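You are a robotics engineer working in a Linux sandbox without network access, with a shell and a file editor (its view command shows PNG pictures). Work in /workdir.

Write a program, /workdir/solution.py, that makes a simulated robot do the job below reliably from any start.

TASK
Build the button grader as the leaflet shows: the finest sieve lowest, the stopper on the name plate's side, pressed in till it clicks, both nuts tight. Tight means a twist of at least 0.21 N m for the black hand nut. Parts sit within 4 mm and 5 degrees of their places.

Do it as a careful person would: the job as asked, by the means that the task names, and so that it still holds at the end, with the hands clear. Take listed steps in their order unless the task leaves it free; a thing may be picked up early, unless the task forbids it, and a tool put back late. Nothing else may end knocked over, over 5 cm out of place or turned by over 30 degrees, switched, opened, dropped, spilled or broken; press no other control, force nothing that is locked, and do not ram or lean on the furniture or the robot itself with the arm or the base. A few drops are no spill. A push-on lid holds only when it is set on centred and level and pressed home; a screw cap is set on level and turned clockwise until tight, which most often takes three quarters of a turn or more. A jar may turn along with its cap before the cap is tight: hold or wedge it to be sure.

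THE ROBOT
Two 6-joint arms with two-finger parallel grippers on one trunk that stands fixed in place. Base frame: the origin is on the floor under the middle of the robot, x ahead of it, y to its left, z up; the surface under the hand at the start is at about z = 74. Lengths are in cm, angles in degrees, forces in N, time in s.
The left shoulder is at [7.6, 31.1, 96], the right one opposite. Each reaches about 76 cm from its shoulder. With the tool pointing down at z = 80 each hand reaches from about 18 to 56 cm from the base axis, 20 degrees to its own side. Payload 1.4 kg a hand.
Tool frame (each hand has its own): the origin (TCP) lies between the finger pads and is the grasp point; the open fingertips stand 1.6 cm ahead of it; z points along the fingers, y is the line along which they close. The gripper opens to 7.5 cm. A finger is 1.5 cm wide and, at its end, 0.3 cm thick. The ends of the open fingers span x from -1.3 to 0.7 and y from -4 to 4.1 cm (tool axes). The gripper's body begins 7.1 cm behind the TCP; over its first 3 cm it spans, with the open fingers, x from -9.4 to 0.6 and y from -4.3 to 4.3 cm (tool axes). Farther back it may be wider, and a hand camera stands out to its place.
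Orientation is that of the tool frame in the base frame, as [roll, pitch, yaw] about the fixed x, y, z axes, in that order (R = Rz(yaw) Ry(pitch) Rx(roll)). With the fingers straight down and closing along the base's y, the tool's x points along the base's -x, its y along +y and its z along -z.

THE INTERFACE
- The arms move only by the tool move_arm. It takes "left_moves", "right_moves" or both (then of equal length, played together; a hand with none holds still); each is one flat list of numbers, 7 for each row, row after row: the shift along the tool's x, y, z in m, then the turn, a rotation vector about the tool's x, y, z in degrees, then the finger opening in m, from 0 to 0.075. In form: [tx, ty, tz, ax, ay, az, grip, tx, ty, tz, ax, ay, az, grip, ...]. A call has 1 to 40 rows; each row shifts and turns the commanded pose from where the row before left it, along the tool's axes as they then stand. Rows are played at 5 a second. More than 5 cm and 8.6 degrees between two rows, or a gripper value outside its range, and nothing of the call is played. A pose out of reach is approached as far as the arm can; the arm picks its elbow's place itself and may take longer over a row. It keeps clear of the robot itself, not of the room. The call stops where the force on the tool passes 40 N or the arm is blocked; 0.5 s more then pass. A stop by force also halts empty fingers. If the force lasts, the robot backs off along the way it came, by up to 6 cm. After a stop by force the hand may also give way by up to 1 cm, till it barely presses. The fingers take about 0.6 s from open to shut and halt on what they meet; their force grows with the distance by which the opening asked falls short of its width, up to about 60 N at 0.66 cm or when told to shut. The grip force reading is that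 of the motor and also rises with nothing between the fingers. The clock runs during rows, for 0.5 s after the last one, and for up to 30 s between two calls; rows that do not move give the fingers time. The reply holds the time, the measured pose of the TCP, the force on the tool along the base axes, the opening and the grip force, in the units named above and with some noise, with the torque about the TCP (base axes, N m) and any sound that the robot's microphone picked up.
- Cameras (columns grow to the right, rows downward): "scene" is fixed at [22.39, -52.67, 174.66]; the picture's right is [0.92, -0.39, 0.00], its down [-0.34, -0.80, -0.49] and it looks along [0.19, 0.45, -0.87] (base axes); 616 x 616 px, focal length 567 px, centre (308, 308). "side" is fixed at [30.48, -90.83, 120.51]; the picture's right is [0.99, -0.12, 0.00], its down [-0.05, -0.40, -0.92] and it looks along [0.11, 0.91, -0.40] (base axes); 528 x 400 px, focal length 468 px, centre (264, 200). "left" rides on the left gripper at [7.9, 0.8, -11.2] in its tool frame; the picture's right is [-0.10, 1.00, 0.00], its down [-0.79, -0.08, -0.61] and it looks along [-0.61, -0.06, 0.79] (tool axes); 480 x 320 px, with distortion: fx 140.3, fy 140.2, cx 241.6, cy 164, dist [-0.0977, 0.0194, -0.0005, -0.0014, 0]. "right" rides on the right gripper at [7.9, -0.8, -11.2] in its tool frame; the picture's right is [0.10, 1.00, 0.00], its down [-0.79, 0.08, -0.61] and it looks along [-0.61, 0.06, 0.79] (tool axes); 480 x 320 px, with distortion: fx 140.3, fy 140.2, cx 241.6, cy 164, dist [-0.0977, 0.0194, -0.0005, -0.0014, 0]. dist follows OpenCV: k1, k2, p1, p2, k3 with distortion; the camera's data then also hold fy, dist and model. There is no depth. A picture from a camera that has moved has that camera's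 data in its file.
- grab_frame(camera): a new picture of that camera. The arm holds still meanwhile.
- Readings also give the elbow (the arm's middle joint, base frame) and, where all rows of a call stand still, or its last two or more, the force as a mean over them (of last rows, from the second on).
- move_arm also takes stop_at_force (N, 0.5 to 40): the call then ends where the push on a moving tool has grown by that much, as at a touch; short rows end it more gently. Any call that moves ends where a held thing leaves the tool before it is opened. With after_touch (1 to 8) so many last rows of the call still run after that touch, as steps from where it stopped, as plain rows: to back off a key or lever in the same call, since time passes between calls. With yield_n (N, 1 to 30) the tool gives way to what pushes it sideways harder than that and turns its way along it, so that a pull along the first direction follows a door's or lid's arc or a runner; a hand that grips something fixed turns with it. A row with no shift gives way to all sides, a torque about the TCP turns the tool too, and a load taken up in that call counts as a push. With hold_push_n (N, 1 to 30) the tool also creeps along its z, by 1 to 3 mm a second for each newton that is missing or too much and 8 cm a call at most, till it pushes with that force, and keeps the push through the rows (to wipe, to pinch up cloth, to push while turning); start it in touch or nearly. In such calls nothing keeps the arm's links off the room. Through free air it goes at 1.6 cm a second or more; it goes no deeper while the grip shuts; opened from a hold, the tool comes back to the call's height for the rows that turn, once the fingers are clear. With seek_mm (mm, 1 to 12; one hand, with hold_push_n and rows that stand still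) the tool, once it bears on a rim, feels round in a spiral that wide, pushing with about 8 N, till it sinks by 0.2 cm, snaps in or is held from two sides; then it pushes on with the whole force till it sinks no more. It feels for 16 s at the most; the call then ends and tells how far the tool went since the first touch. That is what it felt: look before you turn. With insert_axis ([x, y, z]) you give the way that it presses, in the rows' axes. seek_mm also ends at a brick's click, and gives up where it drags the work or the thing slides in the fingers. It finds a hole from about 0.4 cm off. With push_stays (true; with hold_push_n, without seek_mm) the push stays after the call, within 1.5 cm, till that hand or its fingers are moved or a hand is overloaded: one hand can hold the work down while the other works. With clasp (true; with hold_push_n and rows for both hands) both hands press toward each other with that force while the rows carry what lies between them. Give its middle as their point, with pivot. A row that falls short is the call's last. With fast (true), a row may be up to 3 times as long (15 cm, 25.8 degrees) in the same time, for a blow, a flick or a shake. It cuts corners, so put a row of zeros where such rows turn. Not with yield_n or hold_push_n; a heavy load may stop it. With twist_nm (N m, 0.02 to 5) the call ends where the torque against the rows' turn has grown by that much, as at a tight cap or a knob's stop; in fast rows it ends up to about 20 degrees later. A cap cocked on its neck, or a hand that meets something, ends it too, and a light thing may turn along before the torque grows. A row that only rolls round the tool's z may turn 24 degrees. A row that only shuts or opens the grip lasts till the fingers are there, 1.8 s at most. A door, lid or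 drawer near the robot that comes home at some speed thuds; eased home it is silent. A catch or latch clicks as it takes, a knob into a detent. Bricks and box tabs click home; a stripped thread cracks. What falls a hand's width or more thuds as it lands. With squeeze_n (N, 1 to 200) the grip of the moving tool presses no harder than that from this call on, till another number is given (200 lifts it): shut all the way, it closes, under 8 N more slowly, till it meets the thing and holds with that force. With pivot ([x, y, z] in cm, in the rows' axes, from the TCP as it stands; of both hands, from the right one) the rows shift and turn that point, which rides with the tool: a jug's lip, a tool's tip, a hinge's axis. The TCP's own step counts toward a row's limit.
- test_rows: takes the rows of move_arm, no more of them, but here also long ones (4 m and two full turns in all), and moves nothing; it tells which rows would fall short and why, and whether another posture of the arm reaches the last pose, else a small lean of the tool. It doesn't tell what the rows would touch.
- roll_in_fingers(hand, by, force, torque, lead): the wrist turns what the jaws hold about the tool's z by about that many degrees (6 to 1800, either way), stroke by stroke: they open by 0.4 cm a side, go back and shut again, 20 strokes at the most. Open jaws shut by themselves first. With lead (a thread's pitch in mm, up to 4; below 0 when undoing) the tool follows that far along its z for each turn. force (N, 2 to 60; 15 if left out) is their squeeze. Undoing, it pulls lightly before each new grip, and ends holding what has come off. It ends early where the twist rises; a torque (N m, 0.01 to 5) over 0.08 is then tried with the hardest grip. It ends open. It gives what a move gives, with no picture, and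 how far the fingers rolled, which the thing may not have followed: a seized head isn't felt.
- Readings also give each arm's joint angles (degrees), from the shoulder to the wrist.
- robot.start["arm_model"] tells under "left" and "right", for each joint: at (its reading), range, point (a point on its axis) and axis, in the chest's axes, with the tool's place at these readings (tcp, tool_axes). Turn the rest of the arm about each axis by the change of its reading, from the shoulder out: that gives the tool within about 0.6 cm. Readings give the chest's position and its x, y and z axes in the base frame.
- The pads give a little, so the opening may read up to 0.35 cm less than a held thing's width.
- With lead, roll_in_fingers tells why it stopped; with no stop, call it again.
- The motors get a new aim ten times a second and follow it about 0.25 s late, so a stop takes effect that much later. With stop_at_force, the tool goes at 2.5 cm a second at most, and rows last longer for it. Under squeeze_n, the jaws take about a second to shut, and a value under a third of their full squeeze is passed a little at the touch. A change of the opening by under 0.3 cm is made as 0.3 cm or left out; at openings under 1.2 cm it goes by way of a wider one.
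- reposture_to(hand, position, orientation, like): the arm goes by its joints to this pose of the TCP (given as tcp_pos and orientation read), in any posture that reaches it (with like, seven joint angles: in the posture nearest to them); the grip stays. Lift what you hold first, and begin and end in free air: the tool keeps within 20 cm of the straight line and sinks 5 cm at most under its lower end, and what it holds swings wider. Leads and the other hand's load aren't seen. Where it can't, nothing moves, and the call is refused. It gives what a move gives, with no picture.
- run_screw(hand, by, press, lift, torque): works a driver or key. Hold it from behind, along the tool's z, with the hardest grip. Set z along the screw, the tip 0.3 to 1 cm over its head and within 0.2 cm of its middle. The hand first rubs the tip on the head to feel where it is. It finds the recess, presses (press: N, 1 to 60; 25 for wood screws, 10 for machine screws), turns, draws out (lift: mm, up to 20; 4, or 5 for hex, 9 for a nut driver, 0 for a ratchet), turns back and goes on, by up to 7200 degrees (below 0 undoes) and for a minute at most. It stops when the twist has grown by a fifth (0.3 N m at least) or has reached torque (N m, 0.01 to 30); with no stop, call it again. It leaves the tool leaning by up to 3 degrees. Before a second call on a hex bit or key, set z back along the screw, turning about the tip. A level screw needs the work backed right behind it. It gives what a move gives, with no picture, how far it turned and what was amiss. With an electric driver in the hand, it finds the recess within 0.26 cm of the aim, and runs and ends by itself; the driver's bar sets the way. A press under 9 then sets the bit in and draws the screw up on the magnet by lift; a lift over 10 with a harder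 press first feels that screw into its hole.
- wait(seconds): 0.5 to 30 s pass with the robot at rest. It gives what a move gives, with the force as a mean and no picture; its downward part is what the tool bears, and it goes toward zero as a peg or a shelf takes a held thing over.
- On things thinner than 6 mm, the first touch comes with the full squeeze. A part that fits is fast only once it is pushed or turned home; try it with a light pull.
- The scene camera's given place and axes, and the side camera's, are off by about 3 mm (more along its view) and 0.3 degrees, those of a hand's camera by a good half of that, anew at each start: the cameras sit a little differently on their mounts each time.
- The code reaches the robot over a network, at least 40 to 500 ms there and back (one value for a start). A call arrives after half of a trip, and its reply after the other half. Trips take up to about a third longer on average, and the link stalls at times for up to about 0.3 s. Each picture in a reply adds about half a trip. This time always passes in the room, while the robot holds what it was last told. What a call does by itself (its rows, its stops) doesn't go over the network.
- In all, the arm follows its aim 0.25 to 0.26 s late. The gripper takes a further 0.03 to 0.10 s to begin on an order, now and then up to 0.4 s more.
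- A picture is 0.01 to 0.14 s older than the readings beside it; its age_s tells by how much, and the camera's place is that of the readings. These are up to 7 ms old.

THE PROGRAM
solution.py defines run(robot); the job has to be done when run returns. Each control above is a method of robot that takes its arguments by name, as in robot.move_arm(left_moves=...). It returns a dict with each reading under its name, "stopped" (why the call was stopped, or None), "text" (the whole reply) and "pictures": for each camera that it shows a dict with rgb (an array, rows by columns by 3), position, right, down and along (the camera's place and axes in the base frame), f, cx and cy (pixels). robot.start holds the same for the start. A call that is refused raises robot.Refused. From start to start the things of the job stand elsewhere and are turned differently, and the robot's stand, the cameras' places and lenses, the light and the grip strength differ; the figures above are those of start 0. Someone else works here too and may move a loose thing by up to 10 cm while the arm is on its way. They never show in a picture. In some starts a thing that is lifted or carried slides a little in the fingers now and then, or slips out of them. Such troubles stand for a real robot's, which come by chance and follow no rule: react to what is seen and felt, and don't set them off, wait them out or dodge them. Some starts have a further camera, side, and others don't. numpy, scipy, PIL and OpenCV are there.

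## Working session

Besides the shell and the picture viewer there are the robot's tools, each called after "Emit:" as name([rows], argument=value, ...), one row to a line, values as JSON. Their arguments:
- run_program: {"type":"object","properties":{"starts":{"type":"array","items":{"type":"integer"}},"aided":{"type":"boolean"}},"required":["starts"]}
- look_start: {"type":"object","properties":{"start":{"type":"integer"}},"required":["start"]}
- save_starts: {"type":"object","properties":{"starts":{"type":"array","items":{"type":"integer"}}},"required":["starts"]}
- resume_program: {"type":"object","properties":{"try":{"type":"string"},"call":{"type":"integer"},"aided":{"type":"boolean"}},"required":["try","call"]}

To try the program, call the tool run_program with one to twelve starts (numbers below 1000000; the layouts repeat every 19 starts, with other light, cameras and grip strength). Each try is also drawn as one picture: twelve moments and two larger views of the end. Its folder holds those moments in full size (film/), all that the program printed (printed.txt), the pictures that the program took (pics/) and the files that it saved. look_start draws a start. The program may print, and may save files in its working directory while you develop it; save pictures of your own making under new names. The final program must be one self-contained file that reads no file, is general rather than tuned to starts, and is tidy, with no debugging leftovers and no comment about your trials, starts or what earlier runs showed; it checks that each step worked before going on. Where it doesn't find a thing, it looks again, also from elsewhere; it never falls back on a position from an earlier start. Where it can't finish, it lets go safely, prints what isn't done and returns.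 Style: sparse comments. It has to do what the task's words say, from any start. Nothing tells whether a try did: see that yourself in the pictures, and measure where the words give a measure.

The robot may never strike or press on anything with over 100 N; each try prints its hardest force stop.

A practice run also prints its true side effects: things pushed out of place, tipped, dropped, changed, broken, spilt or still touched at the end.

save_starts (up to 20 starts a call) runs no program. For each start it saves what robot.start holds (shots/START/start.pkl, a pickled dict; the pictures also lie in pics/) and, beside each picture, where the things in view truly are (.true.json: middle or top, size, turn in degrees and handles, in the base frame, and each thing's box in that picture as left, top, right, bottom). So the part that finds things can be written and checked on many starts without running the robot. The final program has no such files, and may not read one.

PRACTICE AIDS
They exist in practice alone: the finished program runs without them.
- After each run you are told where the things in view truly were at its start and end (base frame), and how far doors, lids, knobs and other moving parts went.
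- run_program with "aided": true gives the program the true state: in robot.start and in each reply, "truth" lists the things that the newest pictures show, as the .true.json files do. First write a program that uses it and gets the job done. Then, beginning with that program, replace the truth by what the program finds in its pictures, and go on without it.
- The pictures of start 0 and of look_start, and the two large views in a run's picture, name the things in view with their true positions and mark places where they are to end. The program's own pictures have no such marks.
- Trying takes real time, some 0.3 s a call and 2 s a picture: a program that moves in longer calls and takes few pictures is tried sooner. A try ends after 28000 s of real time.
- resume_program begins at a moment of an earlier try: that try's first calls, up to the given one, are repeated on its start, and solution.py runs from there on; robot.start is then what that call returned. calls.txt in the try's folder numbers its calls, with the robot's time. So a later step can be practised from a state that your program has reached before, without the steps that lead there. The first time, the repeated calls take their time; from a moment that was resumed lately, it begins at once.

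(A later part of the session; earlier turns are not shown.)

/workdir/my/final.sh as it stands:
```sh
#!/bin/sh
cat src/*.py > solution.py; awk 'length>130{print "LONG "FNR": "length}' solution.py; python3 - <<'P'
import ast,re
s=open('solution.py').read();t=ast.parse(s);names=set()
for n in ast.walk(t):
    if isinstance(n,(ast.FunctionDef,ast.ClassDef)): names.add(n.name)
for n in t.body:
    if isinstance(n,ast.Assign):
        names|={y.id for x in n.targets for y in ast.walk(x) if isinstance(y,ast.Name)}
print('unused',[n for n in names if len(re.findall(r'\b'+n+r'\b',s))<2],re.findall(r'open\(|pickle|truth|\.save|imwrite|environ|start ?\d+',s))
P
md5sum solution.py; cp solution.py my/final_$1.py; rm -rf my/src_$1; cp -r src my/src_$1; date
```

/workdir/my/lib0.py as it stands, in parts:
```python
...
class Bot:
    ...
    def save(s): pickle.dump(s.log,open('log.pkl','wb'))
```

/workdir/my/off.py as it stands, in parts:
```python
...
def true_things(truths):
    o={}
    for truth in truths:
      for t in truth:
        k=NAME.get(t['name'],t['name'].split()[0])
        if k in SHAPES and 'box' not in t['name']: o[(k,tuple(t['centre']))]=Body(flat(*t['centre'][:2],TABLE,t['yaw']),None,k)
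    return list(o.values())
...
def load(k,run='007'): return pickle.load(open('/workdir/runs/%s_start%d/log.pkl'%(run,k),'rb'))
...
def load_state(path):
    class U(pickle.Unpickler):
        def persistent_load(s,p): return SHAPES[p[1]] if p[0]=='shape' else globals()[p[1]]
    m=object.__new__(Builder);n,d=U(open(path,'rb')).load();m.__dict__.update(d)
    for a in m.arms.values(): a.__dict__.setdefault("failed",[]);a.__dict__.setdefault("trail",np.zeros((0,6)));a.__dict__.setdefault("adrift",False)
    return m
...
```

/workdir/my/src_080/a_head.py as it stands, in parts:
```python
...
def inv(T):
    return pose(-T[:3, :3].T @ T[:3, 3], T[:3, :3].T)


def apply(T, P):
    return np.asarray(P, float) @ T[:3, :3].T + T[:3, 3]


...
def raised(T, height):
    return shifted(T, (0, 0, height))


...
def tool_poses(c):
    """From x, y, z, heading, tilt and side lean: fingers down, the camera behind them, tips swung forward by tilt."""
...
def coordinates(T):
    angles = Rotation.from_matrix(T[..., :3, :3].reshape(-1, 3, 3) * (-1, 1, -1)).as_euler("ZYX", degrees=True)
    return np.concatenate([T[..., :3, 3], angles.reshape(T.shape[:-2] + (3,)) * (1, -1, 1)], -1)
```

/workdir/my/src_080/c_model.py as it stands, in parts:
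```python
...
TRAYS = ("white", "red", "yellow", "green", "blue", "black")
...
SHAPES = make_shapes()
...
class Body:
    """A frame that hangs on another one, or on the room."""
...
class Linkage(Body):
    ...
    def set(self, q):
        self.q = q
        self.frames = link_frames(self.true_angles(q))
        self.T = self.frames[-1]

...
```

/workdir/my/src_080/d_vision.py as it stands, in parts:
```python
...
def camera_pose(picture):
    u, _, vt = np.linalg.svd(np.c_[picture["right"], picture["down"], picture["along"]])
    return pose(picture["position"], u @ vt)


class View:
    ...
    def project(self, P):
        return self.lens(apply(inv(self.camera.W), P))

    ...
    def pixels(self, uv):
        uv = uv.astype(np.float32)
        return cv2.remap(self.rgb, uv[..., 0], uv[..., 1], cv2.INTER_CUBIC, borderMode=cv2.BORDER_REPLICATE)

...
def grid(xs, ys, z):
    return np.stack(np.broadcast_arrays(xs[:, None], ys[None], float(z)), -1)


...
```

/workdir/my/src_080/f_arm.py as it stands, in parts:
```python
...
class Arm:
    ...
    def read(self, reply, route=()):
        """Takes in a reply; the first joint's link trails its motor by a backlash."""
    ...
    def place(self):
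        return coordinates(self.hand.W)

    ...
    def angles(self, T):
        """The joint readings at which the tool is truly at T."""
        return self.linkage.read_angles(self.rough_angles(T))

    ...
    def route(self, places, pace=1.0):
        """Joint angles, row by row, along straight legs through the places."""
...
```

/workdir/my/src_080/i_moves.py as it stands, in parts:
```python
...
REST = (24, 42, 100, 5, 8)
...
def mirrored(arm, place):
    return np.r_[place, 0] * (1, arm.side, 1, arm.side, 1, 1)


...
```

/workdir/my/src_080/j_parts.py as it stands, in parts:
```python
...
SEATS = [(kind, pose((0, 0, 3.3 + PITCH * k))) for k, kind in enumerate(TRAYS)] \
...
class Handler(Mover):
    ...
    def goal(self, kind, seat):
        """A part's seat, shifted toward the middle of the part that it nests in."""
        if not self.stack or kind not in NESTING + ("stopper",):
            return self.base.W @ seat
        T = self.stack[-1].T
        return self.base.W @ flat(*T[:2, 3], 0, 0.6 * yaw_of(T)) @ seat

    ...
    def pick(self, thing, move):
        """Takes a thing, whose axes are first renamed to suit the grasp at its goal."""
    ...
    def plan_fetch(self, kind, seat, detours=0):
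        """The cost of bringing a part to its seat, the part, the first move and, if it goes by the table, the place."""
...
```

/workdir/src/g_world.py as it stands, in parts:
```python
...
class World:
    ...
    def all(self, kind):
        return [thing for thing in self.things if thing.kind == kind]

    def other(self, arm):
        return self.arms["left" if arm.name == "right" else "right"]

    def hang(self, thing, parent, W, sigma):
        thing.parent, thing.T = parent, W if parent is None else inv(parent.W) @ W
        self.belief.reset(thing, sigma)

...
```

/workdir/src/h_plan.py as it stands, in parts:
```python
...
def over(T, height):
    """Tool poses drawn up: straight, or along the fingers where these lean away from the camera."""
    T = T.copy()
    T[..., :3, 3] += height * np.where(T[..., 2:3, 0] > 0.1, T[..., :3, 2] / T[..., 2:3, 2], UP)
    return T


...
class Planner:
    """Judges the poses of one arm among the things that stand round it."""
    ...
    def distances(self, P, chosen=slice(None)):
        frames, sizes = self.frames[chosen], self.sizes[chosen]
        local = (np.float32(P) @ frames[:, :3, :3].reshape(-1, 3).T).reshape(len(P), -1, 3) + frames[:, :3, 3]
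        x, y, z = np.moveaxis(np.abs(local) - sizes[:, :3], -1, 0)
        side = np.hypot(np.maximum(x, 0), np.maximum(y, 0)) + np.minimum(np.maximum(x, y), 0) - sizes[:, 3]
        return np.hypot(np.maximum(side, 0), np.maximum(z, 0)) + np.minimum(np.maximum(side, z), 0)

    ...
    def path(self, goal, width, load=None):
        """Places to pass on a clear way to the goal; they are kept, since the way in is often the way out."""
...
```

```bash
cd /workdir; export OMP_NUM_THREADS=1 OPENBLAS_NUM_THREADS=1
cat > my/lp1.py <<'P'
exec(open('/workdir/my/off.py').read())
import os
def old(kind,in_hand):
    shape=SHAPES[kind];return apply(in_hand,shape.points[shape.rank<80/len(shape.points)])
s=np.linspace(-5.7,5.7,40);dense=np.vstack([grid(s,s,z).reshape(-1,3) for z in (0.3,1.3)])
res=[]
for run in sys.argv[1:]:
    for k in range(0,7):
        f='/workdir/runs/%s/step%d.pkl'%(run,k)
        if not os.path.exists(f): continue
        m=load_state(f);w=m.world
        if not w.all('base'): continue
        m.base=w.all('base')[0];kind,seat=SEATS[k]
        if not w.all(kind): continue
        _,thing,move,W=m.plan_fetch(kind,seat)
        if not move.arm or W is not None: continue
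        arm=move.arm;o=w.other(arm);o.linkage.set(o.angles(tool_poses(mirrored(o,REST))))
        thing.T=thing.W@move.pick.T@inv(move.place.T)
        arm.linkage.set(arm.angles(thing.W@move.place.T));arm.width=move.place.width
        w.hang(thing,arm.hand,thing.W,np.zeros(6));arm.held=thing
        arm.linkage.set(arm.angles(over(arm.hand.W,4)));row=[]
        for lp in (old,load_points):
            pl=Planner(w,arm);arm.trail=np.zeros((0,6));t0=time.time()
            try: places=pl.path(coordinates(raised(m.goal(kind,seat),2)@inv(thing.T)),arm.width,lp(kind,thing.T))
            except NoWay: row+=[1,time.time()-t0,np.nan,0];print('NoWay',run,k,lp.__name__);continue
            dt=time.time()-t0;P=np.vstack([np.linspace(a,b,25) for a,b in zip([arm.place,*places],places)])
            gap=min(pl.distances(apply(T@thing.T,dense)).min() for T in tool_poses(P))
            row+=[0,dt,gap,len(arm.route(places,0.7))]
        res.append(row)
        if min(row[2],row[6])<0.6: print(run,k,np.round(row,2))
res=np.array(res,float);print(len(res),np.nanmean(res,0),np.nanmin(res,0),np.nanmax(res,0))
P
(timeout 500 python3 my/lp1.py 081_start234 067_start190 067_start191 067_start192 067_start193 057_start146 057_start147 057_start148 057_start149 057_start150 057_start151 > /tmp/a.txt 2>&1 &  timeout 500 python3 my/lp1.py 067_start194 067_start195 067_start196 067_start197 067_start198 067_start199 067_start200 057_start152 057_start153 057_start154 057_start155 057_start156 > /tmp/b.txt 2>&1; wait); cat /tmp/a.txt /tmp/b.txt
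```

```text
75 [ 0.    1.35  1.47 47.41  0.    1.86  1.52 47.31] [ 0.    0.24  0.97 25.    0.    0.37  1.02 25.  ] [ 0.    5.6   1.8  81.    0.    8.36  1.8  72.  ]
NoWay 067_start195 0 old
NoWay 067_start195 0 load_points
82 [ 0.01  1.74  1.53 46.12  0.01  2.36  1.58 46.  ] [0.   0.26 0.69 0.   0.   0.35 0.96 0.  ] [ 1.   42.69  1.83 76.    1.   55.7   1.83 74.  ]
```

```bash
cd /workdir; my/final.sh 082; python3 -c "import ast;ast.parse(open('solution.py').read())"; diff my/final_080.py solution.py; cat my/chk.py
```

```text
unused [] []
b5475252e8ebc1e3285900ff6e7e1212  solution.py
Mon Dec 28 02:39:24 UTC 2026
929a930,941
>     def follow_base(self, base, view):
>         """Notices that the base has been pushed aside."""
>         own, before = Belief(), base.T
>         own.reset(base, np.zeros(6))
>         _, had = own.fit([view], [base], self.scene, NARROW[-1:])[base]
>         own.reset(base, 0.7 * FLAT)
>         wanted, got = own.fit([view], [base], self.scene, WIDE[1:])[base]
>         if got > max(0.55 * wanted, had + 0.15 * wanted) + 20:
>             self.belief.loosen(base, 0.4 * FLAT)
>         else:
>             base.T = before
> 
937a950,951
>                 elif view.camera is self.cameras["scene"] and self.table is not None and self.all("base"):
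>                     self.follow_base(self.all("base")[0], view)
1179,1180c1193,1195
<     shape = SHAPES[kind]
<     return apply(in_hand, shape.points[shape.rank < 80 / len(shape.points)])
---
>     """Points on a carried thing's edges; on the face of a tray or lid they lie too close for a rod to pass."""
>     shape, s = SHAPES[kind], np.linspace(-5.7, 5.7, 10 * (kind in NESTING))
>     return apply(in_hand, np.vstack([shape.points[shape.rank < 80 / len(shape.points)], grid(s, s, 0.5).reshape(-1, 3)]))
import sys, numpy as np
Z=[78.8,81.3,83.8,86.3,88.8,91.3,93.8,96.1,97.2,97.2,93.9,98.5,98.5]
names='white red yellow green blue black lid bar buf buf stopper nut nut'.split()
for line in sys.stdin:
    if not line.strip(): continue
    n,rest=line.split(':')
    r=np.array([[float(x) for x in p.split()] for p in rest.split(';')])
    b=r[0];a=np.radians(b[3]);R=np.array([[np.cos(a),-np.sin(a)],[np.sin(a),np.cos(a)]])
    d=(r[1:,:2]-b[:2])@R
    for k in (8,9,11,12): d[k,0]-=9.2*np.sign(d[k,0])
    d[10,1]+=3
    off=np.linalg.norm(np.c_[d,r[1:,2]-Z],axis=1)
    per=[90]*6+[360,180]
    ang=[abs((r[1+k,3]-b[3]+p/2)%p-p/2) for k,p in enumerate(per)]
    print(n,'worst offset %.2f (%s)'%(off.max(),names[off.argmax()]),'worst turn %d'%max(ang),'max dz %.2f'%np.abs(r[1:,2]-Z).max())
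```

Emit:
run_program(starts=[245,246,247,248,249,250,251,252,253,254,255,256], aided=false)

```text
start 245: the program ran to its end; ended at 1527 s after 729 calls; force stops 0; side effects: none; picture: runs/082_start245/film.png
truly, at the start (base frame, cm): grader base middle [47.5, 14.9, 86.4], turned 87.0 degrees; white catch pan middle [52.2, 56.1, 75.5], turned -69.0 degrees; red sieve middle [48.8, -7.2, 75.5], turned 7.0 degrees; yellow sieve middle [25.9, 34.9, 75.5], turned 62.0 degrees; green sieve middle [53.0, -23.1, 75.5], turned -127.0 degrees; blue sieve middle [34.0, 55.9, 75.5], turned 35.0 degrees; black sieve middle [33.9, -9.1, 75.5], turned -91.0 degrees; wooden lid middle [42.5, 36.2, 75.5], turned -103.0 degrees; cross bar middle [30.5, 13.4, 74.6], turned -104.0 degrees; rubber buffer middle [39.4, -22.3, 74.5], turned 76.0 degrees; rubber buffer middle [40.2, -34.0, 74.5], turned 32.0 degrees; orange stopper middle [39.7, -28.0, 75.1], turned 136.0 degrees; black hand nut middle [19.7, 9.7, 74.8], turned 1.0 degrees; black hand nut middle [21.6, -21.1, 74.8], turned 147.0 degrees
truly, at the end (base frame, cm): grader base middle [42.3, 3.5, 86.4], turned 79.0 degrees; white catch pan middle [42.3, 3.5, 78.8], turned 169.0 degrees; red sieve middle [42.4, 3.6, 81.3], turned -11.0 degrees; yellow sieve middle [42.4, 3.5, 83.8], turned -101.0 degrees; green sieve middle [42.3, 3.5, 86.3], turned -101.0 degrees; blue sieve middle [42.2, 3.5, 88.8], turned -101.0 degrees; black sieve middle [42.1, 3.5, 91.3], turned -101.0 degrees; wooden lid middle [42.2, 3.5, 93.8], turned 79.0 degrees; cross bar middle [42.3, 3.6, 96.1], turned -101.0 degrees; rubber buffer middle [44.1, 12.5, 97.2], turned 51.0 degrees; rubber buffer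 middle [40.4, -5.5, 97.2], turned 115.0 degrees; orange stopper middle [45.1, 2.9, 93.9], turned 124.0 degrees; black hand nut middle [40.5, -5.5, 98.5], turned 39.0 degrees; black hand nut middle [44.1, 12.5, 98.5], turned -152.0 degrees
The button grader is built.

start 246: the program ran to its end; ended at 1588 s after 707 calls; force stops 0; side effects: none; picture: runs/082_start246/film.png
truly, at the start (base frame, cm): grader base middle [49.3, 3.9, 86.4], turned -97.0 degrees; white catch pan middle [56.8, 50.1, 75.5], turned -112.0 degrees; red sieve middle [58.3, -17.7, 75.5], turned -85.0 degrees; yellow sieve middle [37.4, 26.1, 75.5], turned 23.0 degrees; green sieve middle [63.2, -33.1, 75.5], turned -111.0 degrees; blue sieve middle [35.7, 43.4, 75.5], turned -157.0 degrees; black sieve middle [43.4, -17.7, 75.5], turned -93.0 degrees; wooden lid middle [60.6, 31.6, 75.5], turned 175.0 degrees; cross bar middle [34.3, 4.9, 74.6], turned -71.0 degrees; rubber buffer middle [30.1, -30.2, 74.5], turned 154.0 degrees; rubber buffer middle [61.4, -44.0, 74.5], turned 168.0 degrees; orange stopper middle [30.4, -22.7, 75.1], turned 78.0 degrees; black hand nut middle [42.8, -30.7, 74.8], turned 123.0 degrees; black hand nut middle [32.7, -14.5, 74.8], turned -165.0 degrees
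truly, at the end (base frame, cm): grader base middle [42.6, -2.5, 86.4], turned -83.0 degrees; white catch pan middle [42.7, -2.4, 78.8], turned -173.0 degrees; red sieve middle [42.7, -2.4, 81.3], turned 7.0 degrees; yellow sieve middle [42.6, -2.4, 83.8], turned -83.0 degrees; green sieve middle [42.5, -2.4, 86.3], turned -83.0 degrees; blue sieve middle [42.5, -2.5, 88.8], turned 97.0 degrees; black sieve middle [42.4, -2.5, 91.3], turned -83.0 degrees; wooden lid middle [42.5, -2.4, 93.8], turned -83.0 degrees; cross bar middle [42.5, -2.4, 96.1], turned -83.0 degrees; rubber buffer middle [41.5, 6.6, 97.2], turned 171.0 degrees; rubber buffer middle [43.6, -11.7, 97.2], turned -102.0 degrees; orange stopper middle [39.5, -2.7, 93.9], turned 44.0 degrees; black hand nut middle [43.7, -11.6, 98.5], turned 173.0 degrees; black hand nut middle [41.5, 6.7, 98.5], turned -175.0 degrees
The button grader is built.

start 247: the program ran to its end; ended at 1525 s after 668 calls; force stops 0; side effects: none; picture: runs/082_start247/film.png
truly, at the start (base frame, cm): grader base middle [49.3, 14.6, 86.4], turned -84.0 degrees; white catch pan middle [64.0, 55.2, 75.5], turned 103.0 degrees; red sieve middle [60.8, -7.1, 75.5], turned 95.0 degrees; yellow sieve middle [45.7, 37.6, 75.5], turned -83.0 degrees; green sieve middle [72.7, -22.5, 75.5], turned 113.0 degrees; blue sieve middle [47.2, 53.6, 75.5], turned -122.0 degrees; black sieve middle [44.1, -6.2, 75.5], turned -91.0 degrees; wooden lid middle [60.6, 34.4, 75.5], turned -94.0 degrees; cross bar middle [29.7, 25.6, 74.6], turned 91.0 degrees; rubber buffer middle [38.4, -40.3, 74.5], turned -65.0 degrees; rubber buffer middle [30.8, -2.6, 74.5], turned 49.0 degrees; orange stopper middle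 [33.0, -22.9, 75.1], turned -157.0 degrees; black hand nut middle [33.2, -12.1, 74.8], turned -123.0 degrees; black hand nut middle [48.9, -21.3, 74.8], turned -140.0 degrees
truly, at the end (base frame, cm): grader base middle [43.6, 1.5, 86.4], turned -91.0 degrees; white catch pan middle [43.6, 1.5, 78.8], turned -1.0 degrees; red sieve middle [43.6, 1.5, 81.3], turned 179.0 degrees; yellow sieve middle [43.6, 1.6, 83.8], turned 179.0 degrees; green sieve middle [43.5, 1.6, 86.3], turned 179.0 degrees; blue sieve middle [43.5, 1.6, 88.8], turned 89.0 degrees; black sieve middle [43.5, 1.5, 91.3], turned -91.0 degrees; wooden lid middle [43.6, 1.5, 93.8], turned -91.0 degrees; cross bar middle [43.7, 1.6, 96.1], turned 89.0 degrees; rubber buffer middle [43.5, -7.7, 97.2], turned 35.0 degrees; rubber buffer middle [43.9, 10.7, 97.2], turned 36.0 degrees; orange stopper middle [40.6, 1.6, 93.9], turned -178.0 degrees; black hand nut middle [43.8, 10.7, 98.5], turned -142.0 degrees; black hand nut middle [43.4, -7.7, 98.5], turned -99.0 degrees
The button grader is built.

start 248: the program ran to its end; ended at 1463 s after 695 calls; force stops 0; side effects: none; picture: runs/082_start248/film.png
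truly, at the start (base frame, cm): grader base middle [45.1, 9.4, 86.4], turned 177.0 degrees; white catch pan middle [54.7, 48.4, 75.5], turned -120.0 degrees; red sieve middle [50.5, -8.3, 75.5], turned 109.0 degrees; yellow sieve middle [31.0, 32.3, 75.5], turned 70.0 degrees; green sieve middle [36.2, -28.8, 75.5], turned 170.0 degrees; blue sieve middle [35.6, 56.3, 75.5], turned 83.0 degrees; black sieve middle [27.1, -13.8, 75.5], turned 165.0 degrees; wooden lid middle [49.1, 26.3, 75.5], turned -66.0 degrees; cross bar middle [23.2, 7.0, 74.6], turned 112.0 degrees; rubber buffer middle [32.0, -39.1, 74.5], turned 179.0 degrees; rubber buffer middle [49.9, -23.9, 74.5], turned 158.0 degrees; orange stopper middle [37.6, -7.7, 75.1], turned 22.0 degrees; black hand nut middle [20.9, -26.5, 74.8], turned 179.0 degrees; black hand nut middle [22.1, -32.1, 74.8], turned 153.0 degrees
truly, at the end (base frame, cm): grader base middle [34.8, 2.6, 86.4], turned -156.0 degrees; white catch pan middle [34.8, 2.7, 78.8], turned -156.0 degrees; red sieve middle [34.8, 2.7, 81.3], turned 114.0 degrees; yellow sieve middle [34.8, 2.6, 83.8], turned 114.0 degrees; green sieve middle [34.7, 2.5, 86.3], turned -156.0 degrees; blue sieve middle [34.8, 2.4, 88.8], turned 24.0 degrees; black sieve middle [34.8, 2.5, 91.3], turned -66.0 degrees; wooden lid middle [34.8, 2.5, 93.8], turned -156.0 degrees; cross bar middle [34.7, 2.6, 96.1], turned 24.0 degrees; rubber buffer middle [43.1, 6.4, 97.2], turned -95.0 degrees; rubber buffer middle [26.4, -1.2, 97.2], turned 160.0 degrees; orange stopper middle [33.6, 5.3, 93.9], turned 26.0 degrees; black hand nut middle [43.2, 6.4, 98.5], turned -155.0 degrees; black hand nut middle [26.4, -1.2, 98.5], turned -146.0 degrees
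Setback: a move was stopped: stopped in row 14 (left hand): the held thing left the tool; the commanded pose is now the measured one
The button grader is built.

start 249: the program ran to its end; ended at 1530 s after 724 calls; force stops 0; side effects: none; picture: runs/082_start249/film.png
truly, at the start (base frame, cm): grader base middle [43.4, 12.6, 86.4], turned -172.0 degrees; white catch pan middle [47.8, 63.7, 75.5], turned -179.0 degrees; red sieve middle [47.4, -4.4, 75.5], turned -98.0 degrees; yellow sieve middle [34.2, 33.6, 75.5], turned 0.0 degrees; green sieve middle [41.1, -29.1, 75.5], turned -178.0 degrees; blue sieve middle [30.8, 53.0, 75.5], turned 104.0 degrees; black sieve middle [28.5, -5.4, 75.5], turned -74.0 degrees; wooden lid middle [49.7, 38.9, 75.5], turned 78.0 degrees; cross bar middle [26.7, 15.5, 74.6], turned -86.0 degrees; rubber buffer middle [61.7, -10.5, 74.5], turned -121.0 degrees; rubber buffer middle [39.6, -18.0, 74.5], turned -171.0 degrees; orange stopper middle [18.1, -2.2, 75.1], turned 82.0 degrees; black hand nut middle [21.1, 15.4, 74.8], turned -172.0 degrees; black hand nut middle [24.0, -17.8, 74.8], turned 116.0 degrees; leaflet middle [73.5, 16.3, 87.3], turned -87.0 degrees
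truly, at the end (base frame, cm): grader base middle [39.5, 6.3, 86.4], turned -144.0 degrees; white catch pan middle [39.5, 6.3, 78.8], turned -144.0 degrees; red sieve middle [39.5, 6.4, 81.3], turned -54.0 degrees; yellow sieve middle [39.6, 6.4, 83.8], turned -54.0 degrees; green sieve middle [39.5, 6.4, 86.3], turned -144.0 degrees; blue sieve middle [39.5, 6.4, 88.8], turned 126.0 degrees; black sieve middle [39.5, 6.4, 91.3], turned 36.0 degrees; wooden lid middle [39.6, 6.5, 93.8], turned -144.0 degrees; cross bar middle [39.6, 6.4, 96.1], turned -144.0 degrees; rubber buffer middle [46.9, 11.6, 97.2], turned -109.0 degrees; rubber buffer middle [32.0, 0.9, 97.2], turned -144.0 degrees; orange stopper middle [37.8, 8.9, 93.9], turned 105.0 degrees; black hand nut middle [47.0, 11.7, 98.5], turned -172.0 degrees; black hand nut middle [32.0, 0.9, 98.5], turned 175.0 degrees
Setback: the yellow is not where it was
The button grader is built.

start 250: the program ran to its end; ended at 1453 s after 634 calls; force stops 0; side effects: none; picture: runs/082_start250/film.png
truly, at the start (base frame, cm): grader base middle [45.7, 6.4, 86.4], turned -90.0 degrees; white catch pan middle [59.8, 42.5, 75.5], turned -62.0 degrees; red sieve middle [59.4, -15.9, 75.5], turned 171.0 degrees; yellow sieve middle [34.6, 30.9, 75.5], turned -76.0 degrees; green sieve middle [56.6, -39.0, 75.5], turned -39.0 degrees; blue sieve middle [34.0, 47.2, 75.5], turned 167.0 degrees; black sieve middle [37.3, -16.2, 75.5], turned -11.0 degrees; wooden lid middle [59.8, 26.1, 75.5], turned -84.0 degrees; cross bar middle [30.2, 10.8, 74.6], turned -63.0 degrees; rubber buffer middle [40.6, -27.4, 74.5], turned -148.0 degrees; rubber buffer middle [32.6, -33.6, 74.5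], turned 17.0 degrees; orange stopper middle [39.9, -47.0, 75.1], turned -104.0 degrees; black hand nut middle [27.3, -29.6, 74.8], turned -136.0 degrees; black hand nut middle [35.1, -28.1, 74.8], turned 30.0 degrees
truly, at the end (base frame, cm): grader base middle [41.8, 2.4, 86.4], turned -109.0 degrees; white catch pan middle [41.9, 2.4, 78.8], turned 161.0 degrees; red sieve middle [41.9, 2.4, 81.3], turned 161.0 degrees; yellow sieve middle [41.9, 2.4, 83.8], turned 161.0 degrees; green sieve middle [41.8, 2.4, 86.3], turned 71.0 degrees; blue sieve middle [41.7, 2.4, 88.8], turned 71.0 degrees; black sieve middle [41.7, 2.3, 91.3], turned -19.0 degrees; wooden lid middle [41.7, 2.3, 93.8], turned -109.0 degrees; cross bar middle [41.7, 2.4, 96.1], turned -109.0 degrees; rubber buffer middle [38.7, -6.3, 97.2], turned -75.0 degrees; rubber buffer middle [44.7, 11.1, 97.2], turned 132.0 degrees; orange stopper middle [38.8, 3.3, 93.9], turned -94.0 degrees; black hand nut middle [44.8, 11.1, 98.5], turned -61.0 degrees; black hand nut middle [38.7, -6.3, 98.5], turned 85.0 degrees
The button grader is built.

start 251: the program ran to its end; ended at 1648 s after 796 calls; force stops 0; side effects: none; picture: runs/082_start251/film.png
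truly, at the start (base frame, cm): grader base middle [58.4, -0.9, 86.4], turned -100.0 degrees; white catch pan middle [68.5, 40.5, 75.5], turned -123.0 degrees; red sieve middle [66.3, -22.6, 75.5], turned 92.0 degrees; yellow sieve middle [44.1, 23.2, 75.5], turned -88.0 degrees; green sieve middle [64.8, -45.3, 75.5], turned 11.0 degrees; blue sieve middle [43.2, 38.4, 75.5], turned -107.0 degrees; black sieve middle [47.0, -21.0, 75.5], turned -90.0 degrees; wooden lid middle [63.7, 21.3, 75.5], turned -155.0 degrees; cross bar middle [40.3, 1.8, 74.6], turned -67.0 degrees; rubber buffer middle [39.7, -29.9, 74.5], turned 104.0 degrees; rubber buffer middle [45.3, -12.0, 74.5], turned 99.0 degrees; orange stopper middle [42.2, -41.5, 75.1], turned -173.0 degrees; black hand nut middle [45.5, -32.0, 74.8], turned -115.0 degrees; black hand nut middle [35.0, -13.4, 74.8], turned -110.0 degrees
truly, at the end (base frame, cm): grader base middle [44.6, -1.7, 86.4], turned -73.0 degrees; white catch pan middle [44.6, -1.6, 78.8], turned -163.0 degrees; red sieve middle [44.7, -1.5, 81.3], turned -163.0 degrees; yellow sieve middle [44.7, -1.5, 83.8], turned -73.0 degrees; green sieve middle [44.7, -1.5, 86.3], turned 107.0 degrees; blue sieve middle [44.7, -1.5, 88.8], turned -73.0 degrees; black sieve middle [44.7, -1.6, 91.3], turned -73.0 degrees; wooden lid middle [44.7, -1.6, 93.8], turned -73.0 degrees; cross bar middle [44.6, -1.7, 96.1], turned -73.0 degrees; rubber buffer middle [41.9, 7.1, 97.2], turned -166.0 degrees; rubber buffer middle [47.2, -10.5, 97.2], turned 151.0 degrees; orange stopper middle [41.8, -2.5, 93.9], turned -136.0 degrees; black hand nut middle [42.0, 7.1, 98.5], turned -61.0 degrees; black hand nut middle [47.3, -10.5, 98.5], turned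 -94.0 degrees
Setback: the red is not where it was
The button grader is built.

start 252: the program ran to its end; ended at 1815 s after 741 calls; force stops 0; side effects: none; picture: runs/082_start252/film.png
truly, at the start (base frame, cm): grader base middle [53.3, 16.7, 86.4], turned -91.0 degrees; white catch pan middle [76.0, 49.1, 75.5], turned -130.0 degrees; red sieve middle [62.6, -5.5, 75.5], turned -106.0 degrees; yellow sieve middle [39.1, 39.1, 75.5], turned -96.0 degrees; green sieve middle [47.2, -30.4, 75.5], turned -161.0 degrees; blue sieve middle [38.5, 56.5, 75.5], turned 172.0 degrees; black sieve middle [36.1, -12.6, 75.5], turned -1.0 degrees; wooden lid middle [60.1, 39.3, 75.5], turned -85.0 degrees; cross bar middle [35.5, 18.2, 74.6], turned -81.0 degrees; rubber buffer middle [30.8, -23.2, 74.5], turned -87.0 degrees; rubber buffer middle [38.4, -0.6, 74.5], turned -131.0 degrees; orange stopper middle [50.7, -1.0, 75.1], turned -151.0 degrees; black hand nut middle [72.9, -25.2, 74.8], turned 9.0 degrees; black hand nut middle [51.5, -15.6, 74.8], turned -37.0 degrees
truly, at the end (base frame, cm): grader base middle [42.1, 8.4, 86.4], turned -116.0 degrees; white catch pan middle [42.1, 8.5, 78.8], turned 153.0 degrees; red sieve middle [42.0, 8.4, 81.3], turned -27.0 degrees; yellow sieve middle [42.1, 8.4, 83.8], turned 153.0 degrees; green sieve middle [42.1, 8.3, 86.3], turned -117.0 degrees; blue sieve middle [42.2, 8.4, 88.8], turned 63.0 degrees; black sieve middle [42.1, 8.4, 91.3], turned -27.0 degrees; wooden lid middle [42.1, 8.5, 93.8], turned -117.0 degrees; cross bar middle [42.1, 8.5, 96.1], turned -116.0 degrees; rubber buffer middle [38.0, 0.2, 97.2], turned -74.0 degrees; rubber buffer middle [46.1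, 16.7, 97.2], turned -35.0 degrees; orange stopper middle [39.4, 9.8, 93.9], turned -78.0 degrees; black hand nut middle [46.2, 16.6, 98.5], turned 70.0 degrees; black hand nut middle [38.1, 0.2, 98.5], turned 9.0 degrees
Setback: a move was stopped: stopped in row 6 (left hand): the held thing left the tool; the commanded pose is now the measured one
The button grader is built.

start 253: the program ran to its end; ended at 1656 s after 786 calls; force stops 0; side effects: none; picture: runs/082_start253/film.png
truly, at the start (base frame, cm): grader base middle [60.4, 9.6, 86.4], turned 39.0 degrees; white catch pan middle [57.1, 53.2, 75.5], turned 156.0 degrees; red sieve middle [64.6, -16.1, 75.5], turned -109.0 degrees; yellow sieve middle [42.1, 33.9, 75.5], turned -82.0 degrees; green sieve middle [53.9, -37.1, 75.5], turned 13.0 degrees; blue sieve middle [40.3, 51.3, 75.5], turned -67.0 degrees; black sieve middle [46.8, -10.7, 75.5], turned -88.0 degrees; wooden lid middle [68.7, 36.5, 75.5], turned -161.0 degrees; cross bar middle [44.3, 11.4, 74.6], turned -90.0 degrees; rubber buffer middle [48.3, -22.4, 74.5], turned 13.0 degrees; rubber buffer middle [41.7, -41.8, 74.5], turned 48.0 degrees; orange stopper middle [36.8, 7.8, 75.1], turned -19.0 degrees; black hand nut middle [38.7, -30.5, 74.8], turned -170.0 degrees; black hand nut middle [37.8, -21.7, 74.8], turned 4.0 degrees
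truly, at the end (base frame, cm): grader base middle [45.3, -0.7, 86.4], turned 77.0 degrees; white catch pan middle [45.3, -0.6, 78.8], turned 167.0 degrees; red sieve middle [45.3, -0.7, 81.3], turned -13.0 degrees; yellow sieve middle [45.3, -0.8, 83.8], turned 167.0 degrees; green sieve middle [45.3, -0.8, 86.3], turned 77.0 degrees; blue sieve middle [45.2, -0.7, 88.8], turned 167.0 degrees; black sieve middle [45.2, -0.7, 91.3], turned -103.0 degrees; wooden lid middle [45.2, -0.7, 93.8], turned 76.0 degrees; cross bar middle [45.3, -0.6, 96.1], turned 77.0 degrees; rubber buffer middle [47.3, 8.2, 97.2], turned 59.0 degrees; rubber buffer middle [43.1, -9.7, 97.2], turned 148.0 degrees; orange stopper middle [48.1, -1.4, 93.9], turned -83.0 degrees; black hand nut middle [43.2, -9.6, 98.5], turned -124.0 degrees; black hand nut middle [47.3, 8.3, 98.5], turned 53.0 degrees
The button grader is built.

start 254: the program ran to its end; ended at 1731 s after 759 calls; force stops 0; side effects: none; picture: runs/082_start254/film.png
truly, at the start (base frame, cm): grader base middle [53.4, 6.1, 86.4], turned -95.0 degrees; white catch pan middle [74.3, 44.9, 75.5], turned -162.0 degrees; red sieve middle [45.9, -27.4, 75.5], turned -113.0 degrees; yellow sieve middle [42.8, 28.0, 75.5], turned -88.0 degrees; green sieve middle [71.6, -32.3, 75.5], turned 110.0 degrees; blue sieve middle [45.1, 47.7, 75.5], turned -3.0 degrees; black sieve middle [35.7, -8.0, 75.5], turned -30.0 degrees; wooden lid middle [58.7, 31.8, 75.5], turned -92.0 degrees; cross bar middle [31.7, 22.8, 74.6], turned -97.0 degrees; rubber buffer middle [43.4, -45.6, 74.5], turned 180.0 degrees; rubber buffer middle [64.2, -18.0, 74.5], turned 89.0 degrees; orange stopper middle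 [38.5, 13.2, 75.1], turned -122.0 degrees; black hand nut middle [33.4, 5.9, 74.8], turned 8.0 degrees; black hand nut middle [57.3, -32.1, 74.8], turned 16.0 degrees
truly, at the end (base frame, cm): grader base middle [41.7, -1.1, 86.4], turned -102.0 degrees; white catch pan middle [41.8, -1.0, 78.8], turned 168.0 degrees; red sieve middle [41.8, -1.0, 81.3], turned -12.0 degrees; yellow sieve middle [41.7, -1.0, 83.8], turned 168.0 degrees; green sieve middle [41.6, -1.0, 86.3], turned 168.0 degrees; blue sieve middle [41.5, -1.1, 88.8], turned -102.0 degrees; black sieve middle [41.6, -1.1, 91.3], turned -102.0 degrees; wooden lid middle [41.6, -1.2, 93.8], turned -102.0 degrees; cross bar middle [41.8, -1.0, 96.1], turned -102.0 degrees; rubber buffer middle [39.8, -10.1, 97.2], turned -84.0 degrees; rubber buffer middle [43.7, 7.9, 97.2], turned 143.0 degrees; orange stopper middle [38.7, -0.6, 93.9], turned 175.0 degrees; black hand nut middle [43.7, 7.9, 98.5], turned 28.0 degrees; black hand nut middle [39.8, -10.1, 98.5], turned 75.0 degrees
The button grader is built.

start 255: the program ran to its end; ended at 1531 s after 652 calls; force stops 0; side effects: none; picture: runs/082_start255/film.png
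truly, at the start (base frame, cm): grader base middle [39.1, 19.6, 86.4], turned -95.0 degrees; white catch pan middle [53.8, 61.2, 75.5], turned -126.0 degrees; red sieve middle [50.0, -2.2, 75.5], turned -116.0 degrees; yellow sieve middle [30.0, 41.3, 75.5], turned -70.0 degrees; green sieve middle [34.5, -30.9, 75.5], turned 25.0 degrees; blue sieve middle [35.0, 70.5, 75.5], turned -81.0 degrees; black sieve middle [30.6, -3.8, 75.5], turned -45.0 degrees; wooden lid middle [47.3, 39.8, 75.5], turned -92.0 degrees; cross bar middle [51.7, 20.5, 74.6], turned 99.0 degrees; rubber buffer middle [19.3, -0.1, 74.5], turned -107.0 degrees; rubber buffer middle [23.5, -29.5, 74.5], turned 131.0 degrees; orange stopper middle [23.4, -19.8, 75.1], turned -101.0 degrees; black hand nut middle [50.2, -14.8, 74.8], turned 136.0 degrees; black hand nut middle [45.9, -21.4, 74.8], turned -126.0 degrees; leaflet middle [71.5, 14.6, 87.3], turned -92.0 degrees
truly, at the end (base frame, cm): grader base middle [36.5, 12.9, 86.4], turned -104.0 degrees; white catch pan middle [36.5, 13.0, 78.8], turned 77.0 degrees; red sieve middle [36.5, 13.0, 81.3], turned -103.0 degrees; yellow sieve middle [36.4, 13.1, 83.8], turned 167.0 degrees; green sieve middle [36.4, 13.1, 86.3], turned 77.0 degrees; blue sieve middle [36.4, 13.1, 88.8], turned 167.0 degrees; black sieve middle [36.3, 13.1, 91.3], turned -103.0 degrees; wooden lid middle [36.3, 13.0, 93.8], turned -103.0 degrees; cross bar middle [36.4, 13.0, 96.1], turned 76.0 degrees; rubber buffer middle [34.2, 4.0, 97.2], turned -31.0 degrees; rubber buffer middle [38.5, 21.9, 97.2], turned 136.0 degrees; orange stopper middle [33.4, 13.7, 93.9], turned -25.0 degrees; black hand nut middle [38.6, 21.9, 98.5], turned -146.0 degrees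; black hand nut middle [34.3, 4.0, 98.5], turned -59.0 degrees
Setback: the green is not where it was
The button grader is built.

start 256: the program ran to its end; ended at 1512 s after 673 calls; force stops 0; side effects: none; picture: runs/082_start256/film.png
truly, at the start (base frame, cm): grader base middle [44.2, 13.7, 86.4], turned -83.0 degrees; white catch pan middle [60.6, 53.7, 75.5], turned -43.0 degrees; red sieve middle [47.1, -7.4, 75.5], turned -89.0 degrees; yellow sieve middle [31.9, 34.6, 75.5], turned -105.0 degrees; green sieve middle [55.6, -24.9, 75.5], turned -144.0 degrees; blue sieve middle [28.1, 54.1, 75.5], turned -54.0 degrees; black sieve middle [33.0, -6.8, 75.5], turned -85.0 degrees; wooden lid middle [48.9, 35.6, 75.5], turned -100.0 degrees; cross bar middle [25.4, 17.3, 74.6], turned 136.0 degrees; rubber buffer middle [32.7, 6.0, 74.5], turned 12.0 degrees; rubber buffer middle [20.9, -15.0, 74.5], turned -85.0 degrees; orange stopper middle [21.8, 1.4, 75.1], turned 156.0 degrees; black hand nut middle [56.2, -2.8, 74.8], turned -99.0 degrees; black hand nut middle [42.8, -36.1, 74.8], turned 149.0 degrees; leaflet middle [72.1, 12.7, 87.3], turned -82.0 degrees
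truly, at the end (base frame, cm): grader base middle [42.4, 15.4, 86.4], turned -73.0 degrees; white catch pan middle [42.4, 15.4, 78.8], turned -163.0 degrees; red sieve middle [42.4, 15.4, 81.3], turned -163.0 degrees; yellow sieve middle [42.4, 15.5, 83.8], turned -163.0 degrees; green sieve middle [42.5, 15.5, 86.3], turned -73.0 degrees; blue sieve middle [42.5, 15.4, 88.8], turned -163.0 degrees; black sieve middle [42.4, 15.4, 91.3], turned -73.0 degrees; wooden lid middle [42.4, 15.4, 93.8], turned -73.0 degrees; cross bar middle [42.3, 15.5, 96.1], turned 107.0 degrees; rubber buffer middle [45.0, 6.7, 97.2], turned 1.0 degrees; rubber buffer middle [39.7, 24.2, 97.2], turned 10.0 degrees; orange stopper middle [39.5, 14.5, 93.9], turned -135.0 degrees; black hand nut middle [45.0, 6.6, 98.5], turned -110.0 degrees; black hand nut middle [39.7, 24.2, 98.5], turned -87.0 degrees
The button grader is built.
```

```bash
cd /workdir; python3 my/chk.py <<'E'
245: 42.3 3.5 86.4 79; 42.3 3.5 78.8 169; 42.4 3.6 81.3 -11; 42.4 3.5 83.8 -101; 42.3 3.5 86.3 -101; 42.2 3.5 88.8 -101; 42.1 3.5 91.3 -101; 42.2 3.5 93.8 79; 42.3 3.6 96.1 -101; 44.1 12.5 97.2 0; 40.4 -5.5 97.2 0; 45.1 2.9 93.9 0; 40.5 -5.5 98.5 0; 44.1 12.5 98.5 0
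246: 42.6 -2.5 86.4 -83; 42.7 -2.4 78.8 -173; 42.7 -2.4 81.3 7; 42.6 -2.4 83.8 -83; 42.5 -2.4 86.3 -83; 42.5 -2.5 88.8 97; 42.4 -2.5 91.3 -83; 42.5 -2.4 93.8 -83; 42.5 -2.4 96.1 -83; 41.5 6.6 97.2 0; 43.6 -11.7 97.2 0; 39.5 -2.7 93.9 0; 43.7 -11.6 98.5 0; 41.5 6.7 98.5 0
247: 43.6 1.5 86.4 -91; 43.6 1.5 78.8 -1; 43.6 1.5 81.3 179; 43.6 1.6 83.8 179; 43.5 1.6 86.3 179; 43.5 1.6 88.8 89; 43.5 1.5 91.3 -91; 43.6 1.5 93.8 -91; 43.7 1.6 96.1 89; 43.5 -7.7 97.2 0; 43.9 10.7 97.2 0; 40.6 1.6 93.9 0; 43.8 10.7 98.5 0; 43.4 -7.7 98.5 0
248: 34.8 2.6 86.4 -156; 34.8 2.7 78.8 -156; 34.8 2.7 81.3 114; 34.8 2.6 83.8 114; 34.7 2.5 86.3 -156; 34.8 2.4 88.8 24; 34.8 2.5 91.3 -66; 34.8 2.5 93.8 -156; 34.7 2.6 96.1 24; 43.1 6.4 97.2 0; 26.4 -1.2 97.2 0; 33.6 5.3 93.9 0; 43.2 6.4 98.5 0; 26.4 -1.2 98.5 0
249: 39.5 6.3 86.4 -144; 39.5 6.3 78.8 -144; 39.5 6.4 81.3 -54; 39.6 6.4 83.8 -54; 39.5 6.4 86.3 -144; 39.5 6.4 88.8 126; 39.5 6.4 91.3 36; 39.6 6.5 93.8 -144; 39.6 6.4 96.1 -144; 46.9 11.6 97.2 0; 32.0 0.9 97.2 0; 37.8 8.9 93.9 0; 47.0 11.7 98.5 0; 32.0 0.9 98.5 0
250: 41.8 2.4 86.4 -109; 41.9 2.4 78.8 161; 41.9 2.4 81.3 161; 41.9 2.4 83.8 161; 41.8 2.4 86.3 71; 41.7 2.4 88.8 71; 41.7 2.3 91.3 -19; 41.7 2.3 93.8 -109; 41.7 2.4 96.1 -109; 38.7 -6.3 97.2 0; 44.7 11.1 97.2 0; 38.8 3.3 93.9 0; 44.8 11.1 98.5 0; 38.7 -6.3 98.5 0
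251: 44.6 -1.7 86.4 -73; 44.6 -1.6 78.8 -163; 44.7 -1.5 81.3 -163; 44.7 -1.5 83.8 -73; 44.7 -1.5 86.3 107; 44.7 -1.5 88.8 -73; 44.7 -1.6 91.3 -73; 44.7 -1.6 93.8 -73; 44.6 -1.7 96.1 -73; 41.9 7.1 97.2 0; 47.2 -10.5 97.2 0; 41.8 -2.5 93.9 0; 42.0 7.1 98.5 0; 47.3 -10.5 98.5 0
252: 42.1 8.4 86.4 -116; 42.1 8.5 78.8 153; 42.0 8.4 81.3 -27; 42.1 8.4 83.8 153; 42.1 8.3 86.3 -117; 42.2 8.4 88.8 63; 42.1 8.4 91.3 -27; 42.1 8.5 93.8 -117; 42.1 8.5 96.1 -116; 38.0 0.2 97.2 0; 46.1 16.7 97.2 0; 39.4 9.8 93.9 0; 46.2 16.6 98.5 0; 38.1 0.2 98.5 0
253: 45.3 -0.7 86.4 77; 45.3 -0.6 78.8 167; 45.3 -0.7 81.3 -13; 45.3 -0.8 83.8 167; 45.3 -0.8 86.3 77; 45.2 -0.7 88.8 167; 45.2 -0.7 91.3 -103; 45.2 -0.7 93.8 76; 45.3 -0.6 96.1 77; 47.3 8.2 97.2 0; 43.1 -9.7 97.2 0; 48.1 -1.4 93.9 0; 43.2 -9.6 98.5 0; 47.3 8.3 98.5 0
254: 41.7 -1.1 86.4 -102; 41.8 -1.0 78.8 168; 41.8 -1.0 81.3 -12; 41.7 -1.0 83.8 168; 41.6 -1.0 86.3 168; 41.5 -1.1 88.8 -102; 41.6 -1.1 91.3 -102; 41.6 -1.2 93.8 -102; 41.8 -1.0 96.1 -102; 39.8 -10.1 97.2 0; 43.7 7.9 97.2 0; 38.7 -0.6 93.9 0; 43.7 7.9 98.5 0; 39.8 -10.1 98.5 0
255: 36.5 12.9 86.4 -104; 36.5 13.0 78.8 77; 36.5 13.0 81.3 -103; 36.4 13.1 83.8 167; 36.4 13.1 86.3 77; 36.4 13.1 88.8 167; 36.3 13.1 91.3 -103; 36.3 13.0 93.8 -103; 36.4 13.0 96.1 76; 34.2 4.0 97.2 0; 38.5 21.9 97.2 0; 33.4 13.7 93.9 0; 38.6 21.9 98.5 0; 34.3 4.0 98.5 0
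256: 42.4 15.4 86.4 -73; 42.4 15.4 78.8 -163; 42.4 15.4 81.3 -163; 42.4 15.5 83.8 -163; 42.5 15.5 86.3 -73; 42.5 15.4 88.8 -163; 42.4 15.4 91.3 -73; 42.4 15.4 93.8 -73; 42.3 15.5 96.1 107; 45.0 6.7 97.2 0; 39.7 24.2 97.2 0; 39.5 14.5 93.9 0; 45.0 6.6 98.5 0; 39.7 24.2 98.5 0
E
for n in 248 252; do grep -n -i -E "left the tool|heard" runs/082_start$n/calls.txt | head; done; head -5 runs/082_start248/calls.txt | cut -c1-200
```

```text
245 worst offset 0.20 (black) worst turn 0 max dz 0.00
246 worst offset 0.21 (stopper) worst turn 0 max dz 0.00
247 worst offset 0.14 (green) worst turn 0 max dz 0.00
248 worst offset 0.20 (blue) worst turn 0 max dz 0.00
249 worst offset 0.22 (lid) worst turn 0 max dz 0.00
250 worst offset 0.18 (stopper) worst turn 0 max dz 0.00
251 worst offset 0.22 (red) worst turn 0 max dz 0.00
252 worst offset 0.10 (red) worst turn 1 max dz 0.00
253 worst offset 0.14 (buf) worst turn 1 max dz 0.00
254 worst offset 0.20 (blue) worst turn 0 max dz 0.00
255 worst offset 0.28 (black) worst turn 1 max dz 0.00
256 worst offset 0.14 (green) worst turn 0 max dz 0.00
1 0.1 s grab_frame
2 5.9 s move_arm
3 8.7 s move_arm
4 9.8 s move_arm
5 9.9 s grab_frame
```

View /workdir/runs/082_start252/film.png

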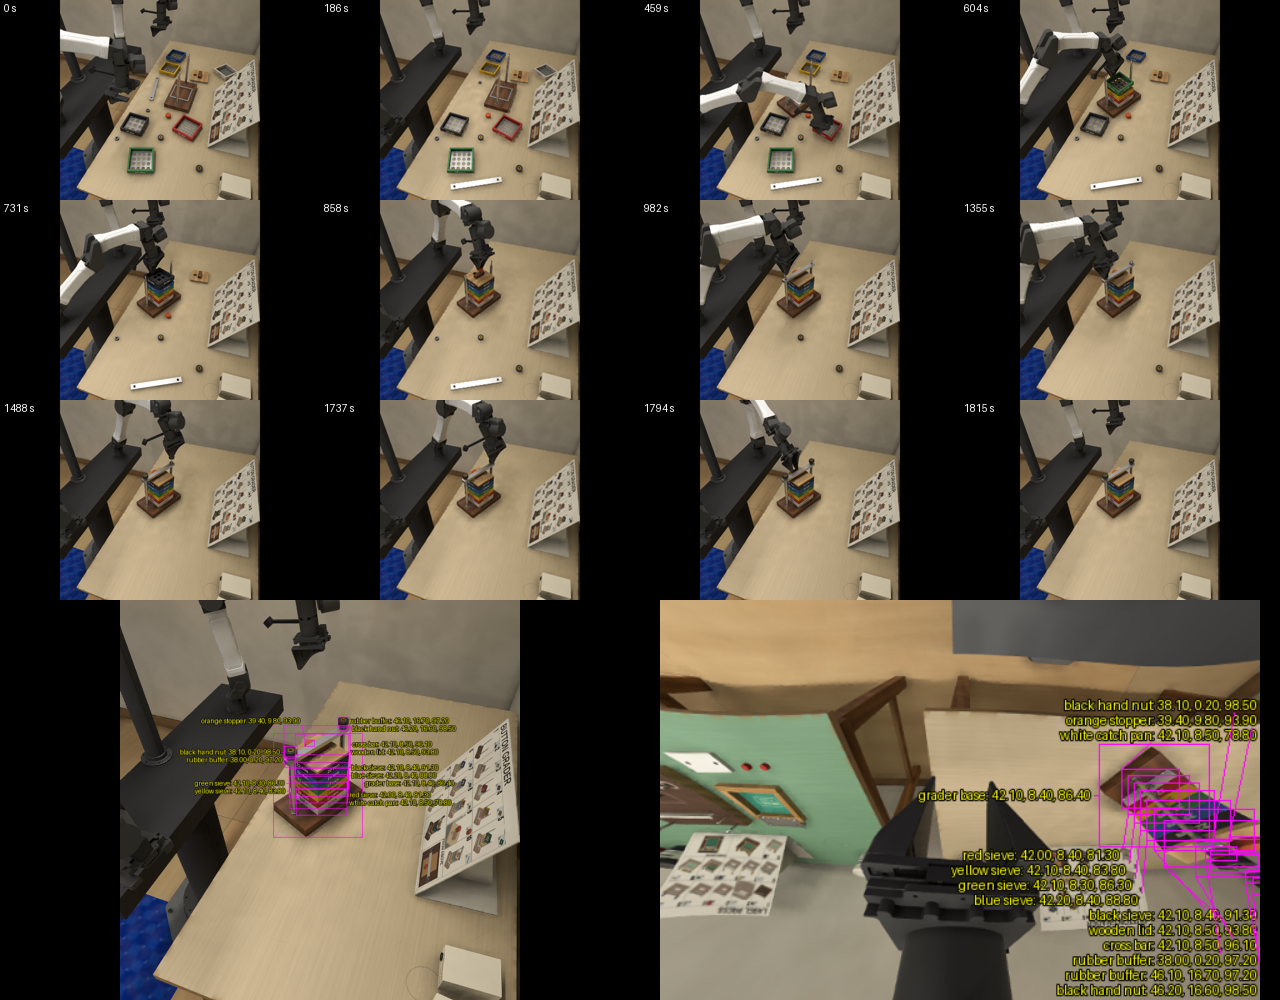

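```bash
cd /workdir; export OMP_NUM_THREADS=1 OPENBLAS_NUM_THREADS=1; ls shots | sort -n | tr '\n' ' '
cat > my/mesh1.py <<'P'
exec(open('/workdir/my/off.py').read())
cols=[]
for k in range(19):
    st=pickle.load(open('/workdir/shots/%d/start.pkl'%k,'rb'));p=st['pictures']['scene'];v=View(p,Body(camera_pose(p)))
    tr=[json.load(open(f)) for f in glob.glob('/workdir/shots/%d/pics/*.true.json'%k)]
    th={t.kind:t for t in true_things([t if isinstance(t,list) else t['things'] for t in tr])};s=np.linspace(-6.5,6.5,66);col=[]
    for kind in TRAYS[1:]:
        col.append(v.pixels(v.project(apply(th[kind].W,grid(s,s,0.85)))) if kind in th else np.zeros((66,66,3)))
    cols.append(np.vstack(col))
Image.fromarray(np.clip(np.hstack(cols),0,255).astype(np.uint8)).save('/workdir/my/mesh_all.png')
P
python3 my/mesh1.py
```

```text
0 1 2 3 4 5 6 7 8 9 10 11 12 13 14 15 16 17 18 38 39 40 41 42 43 44 45 46 47 48 49 
```

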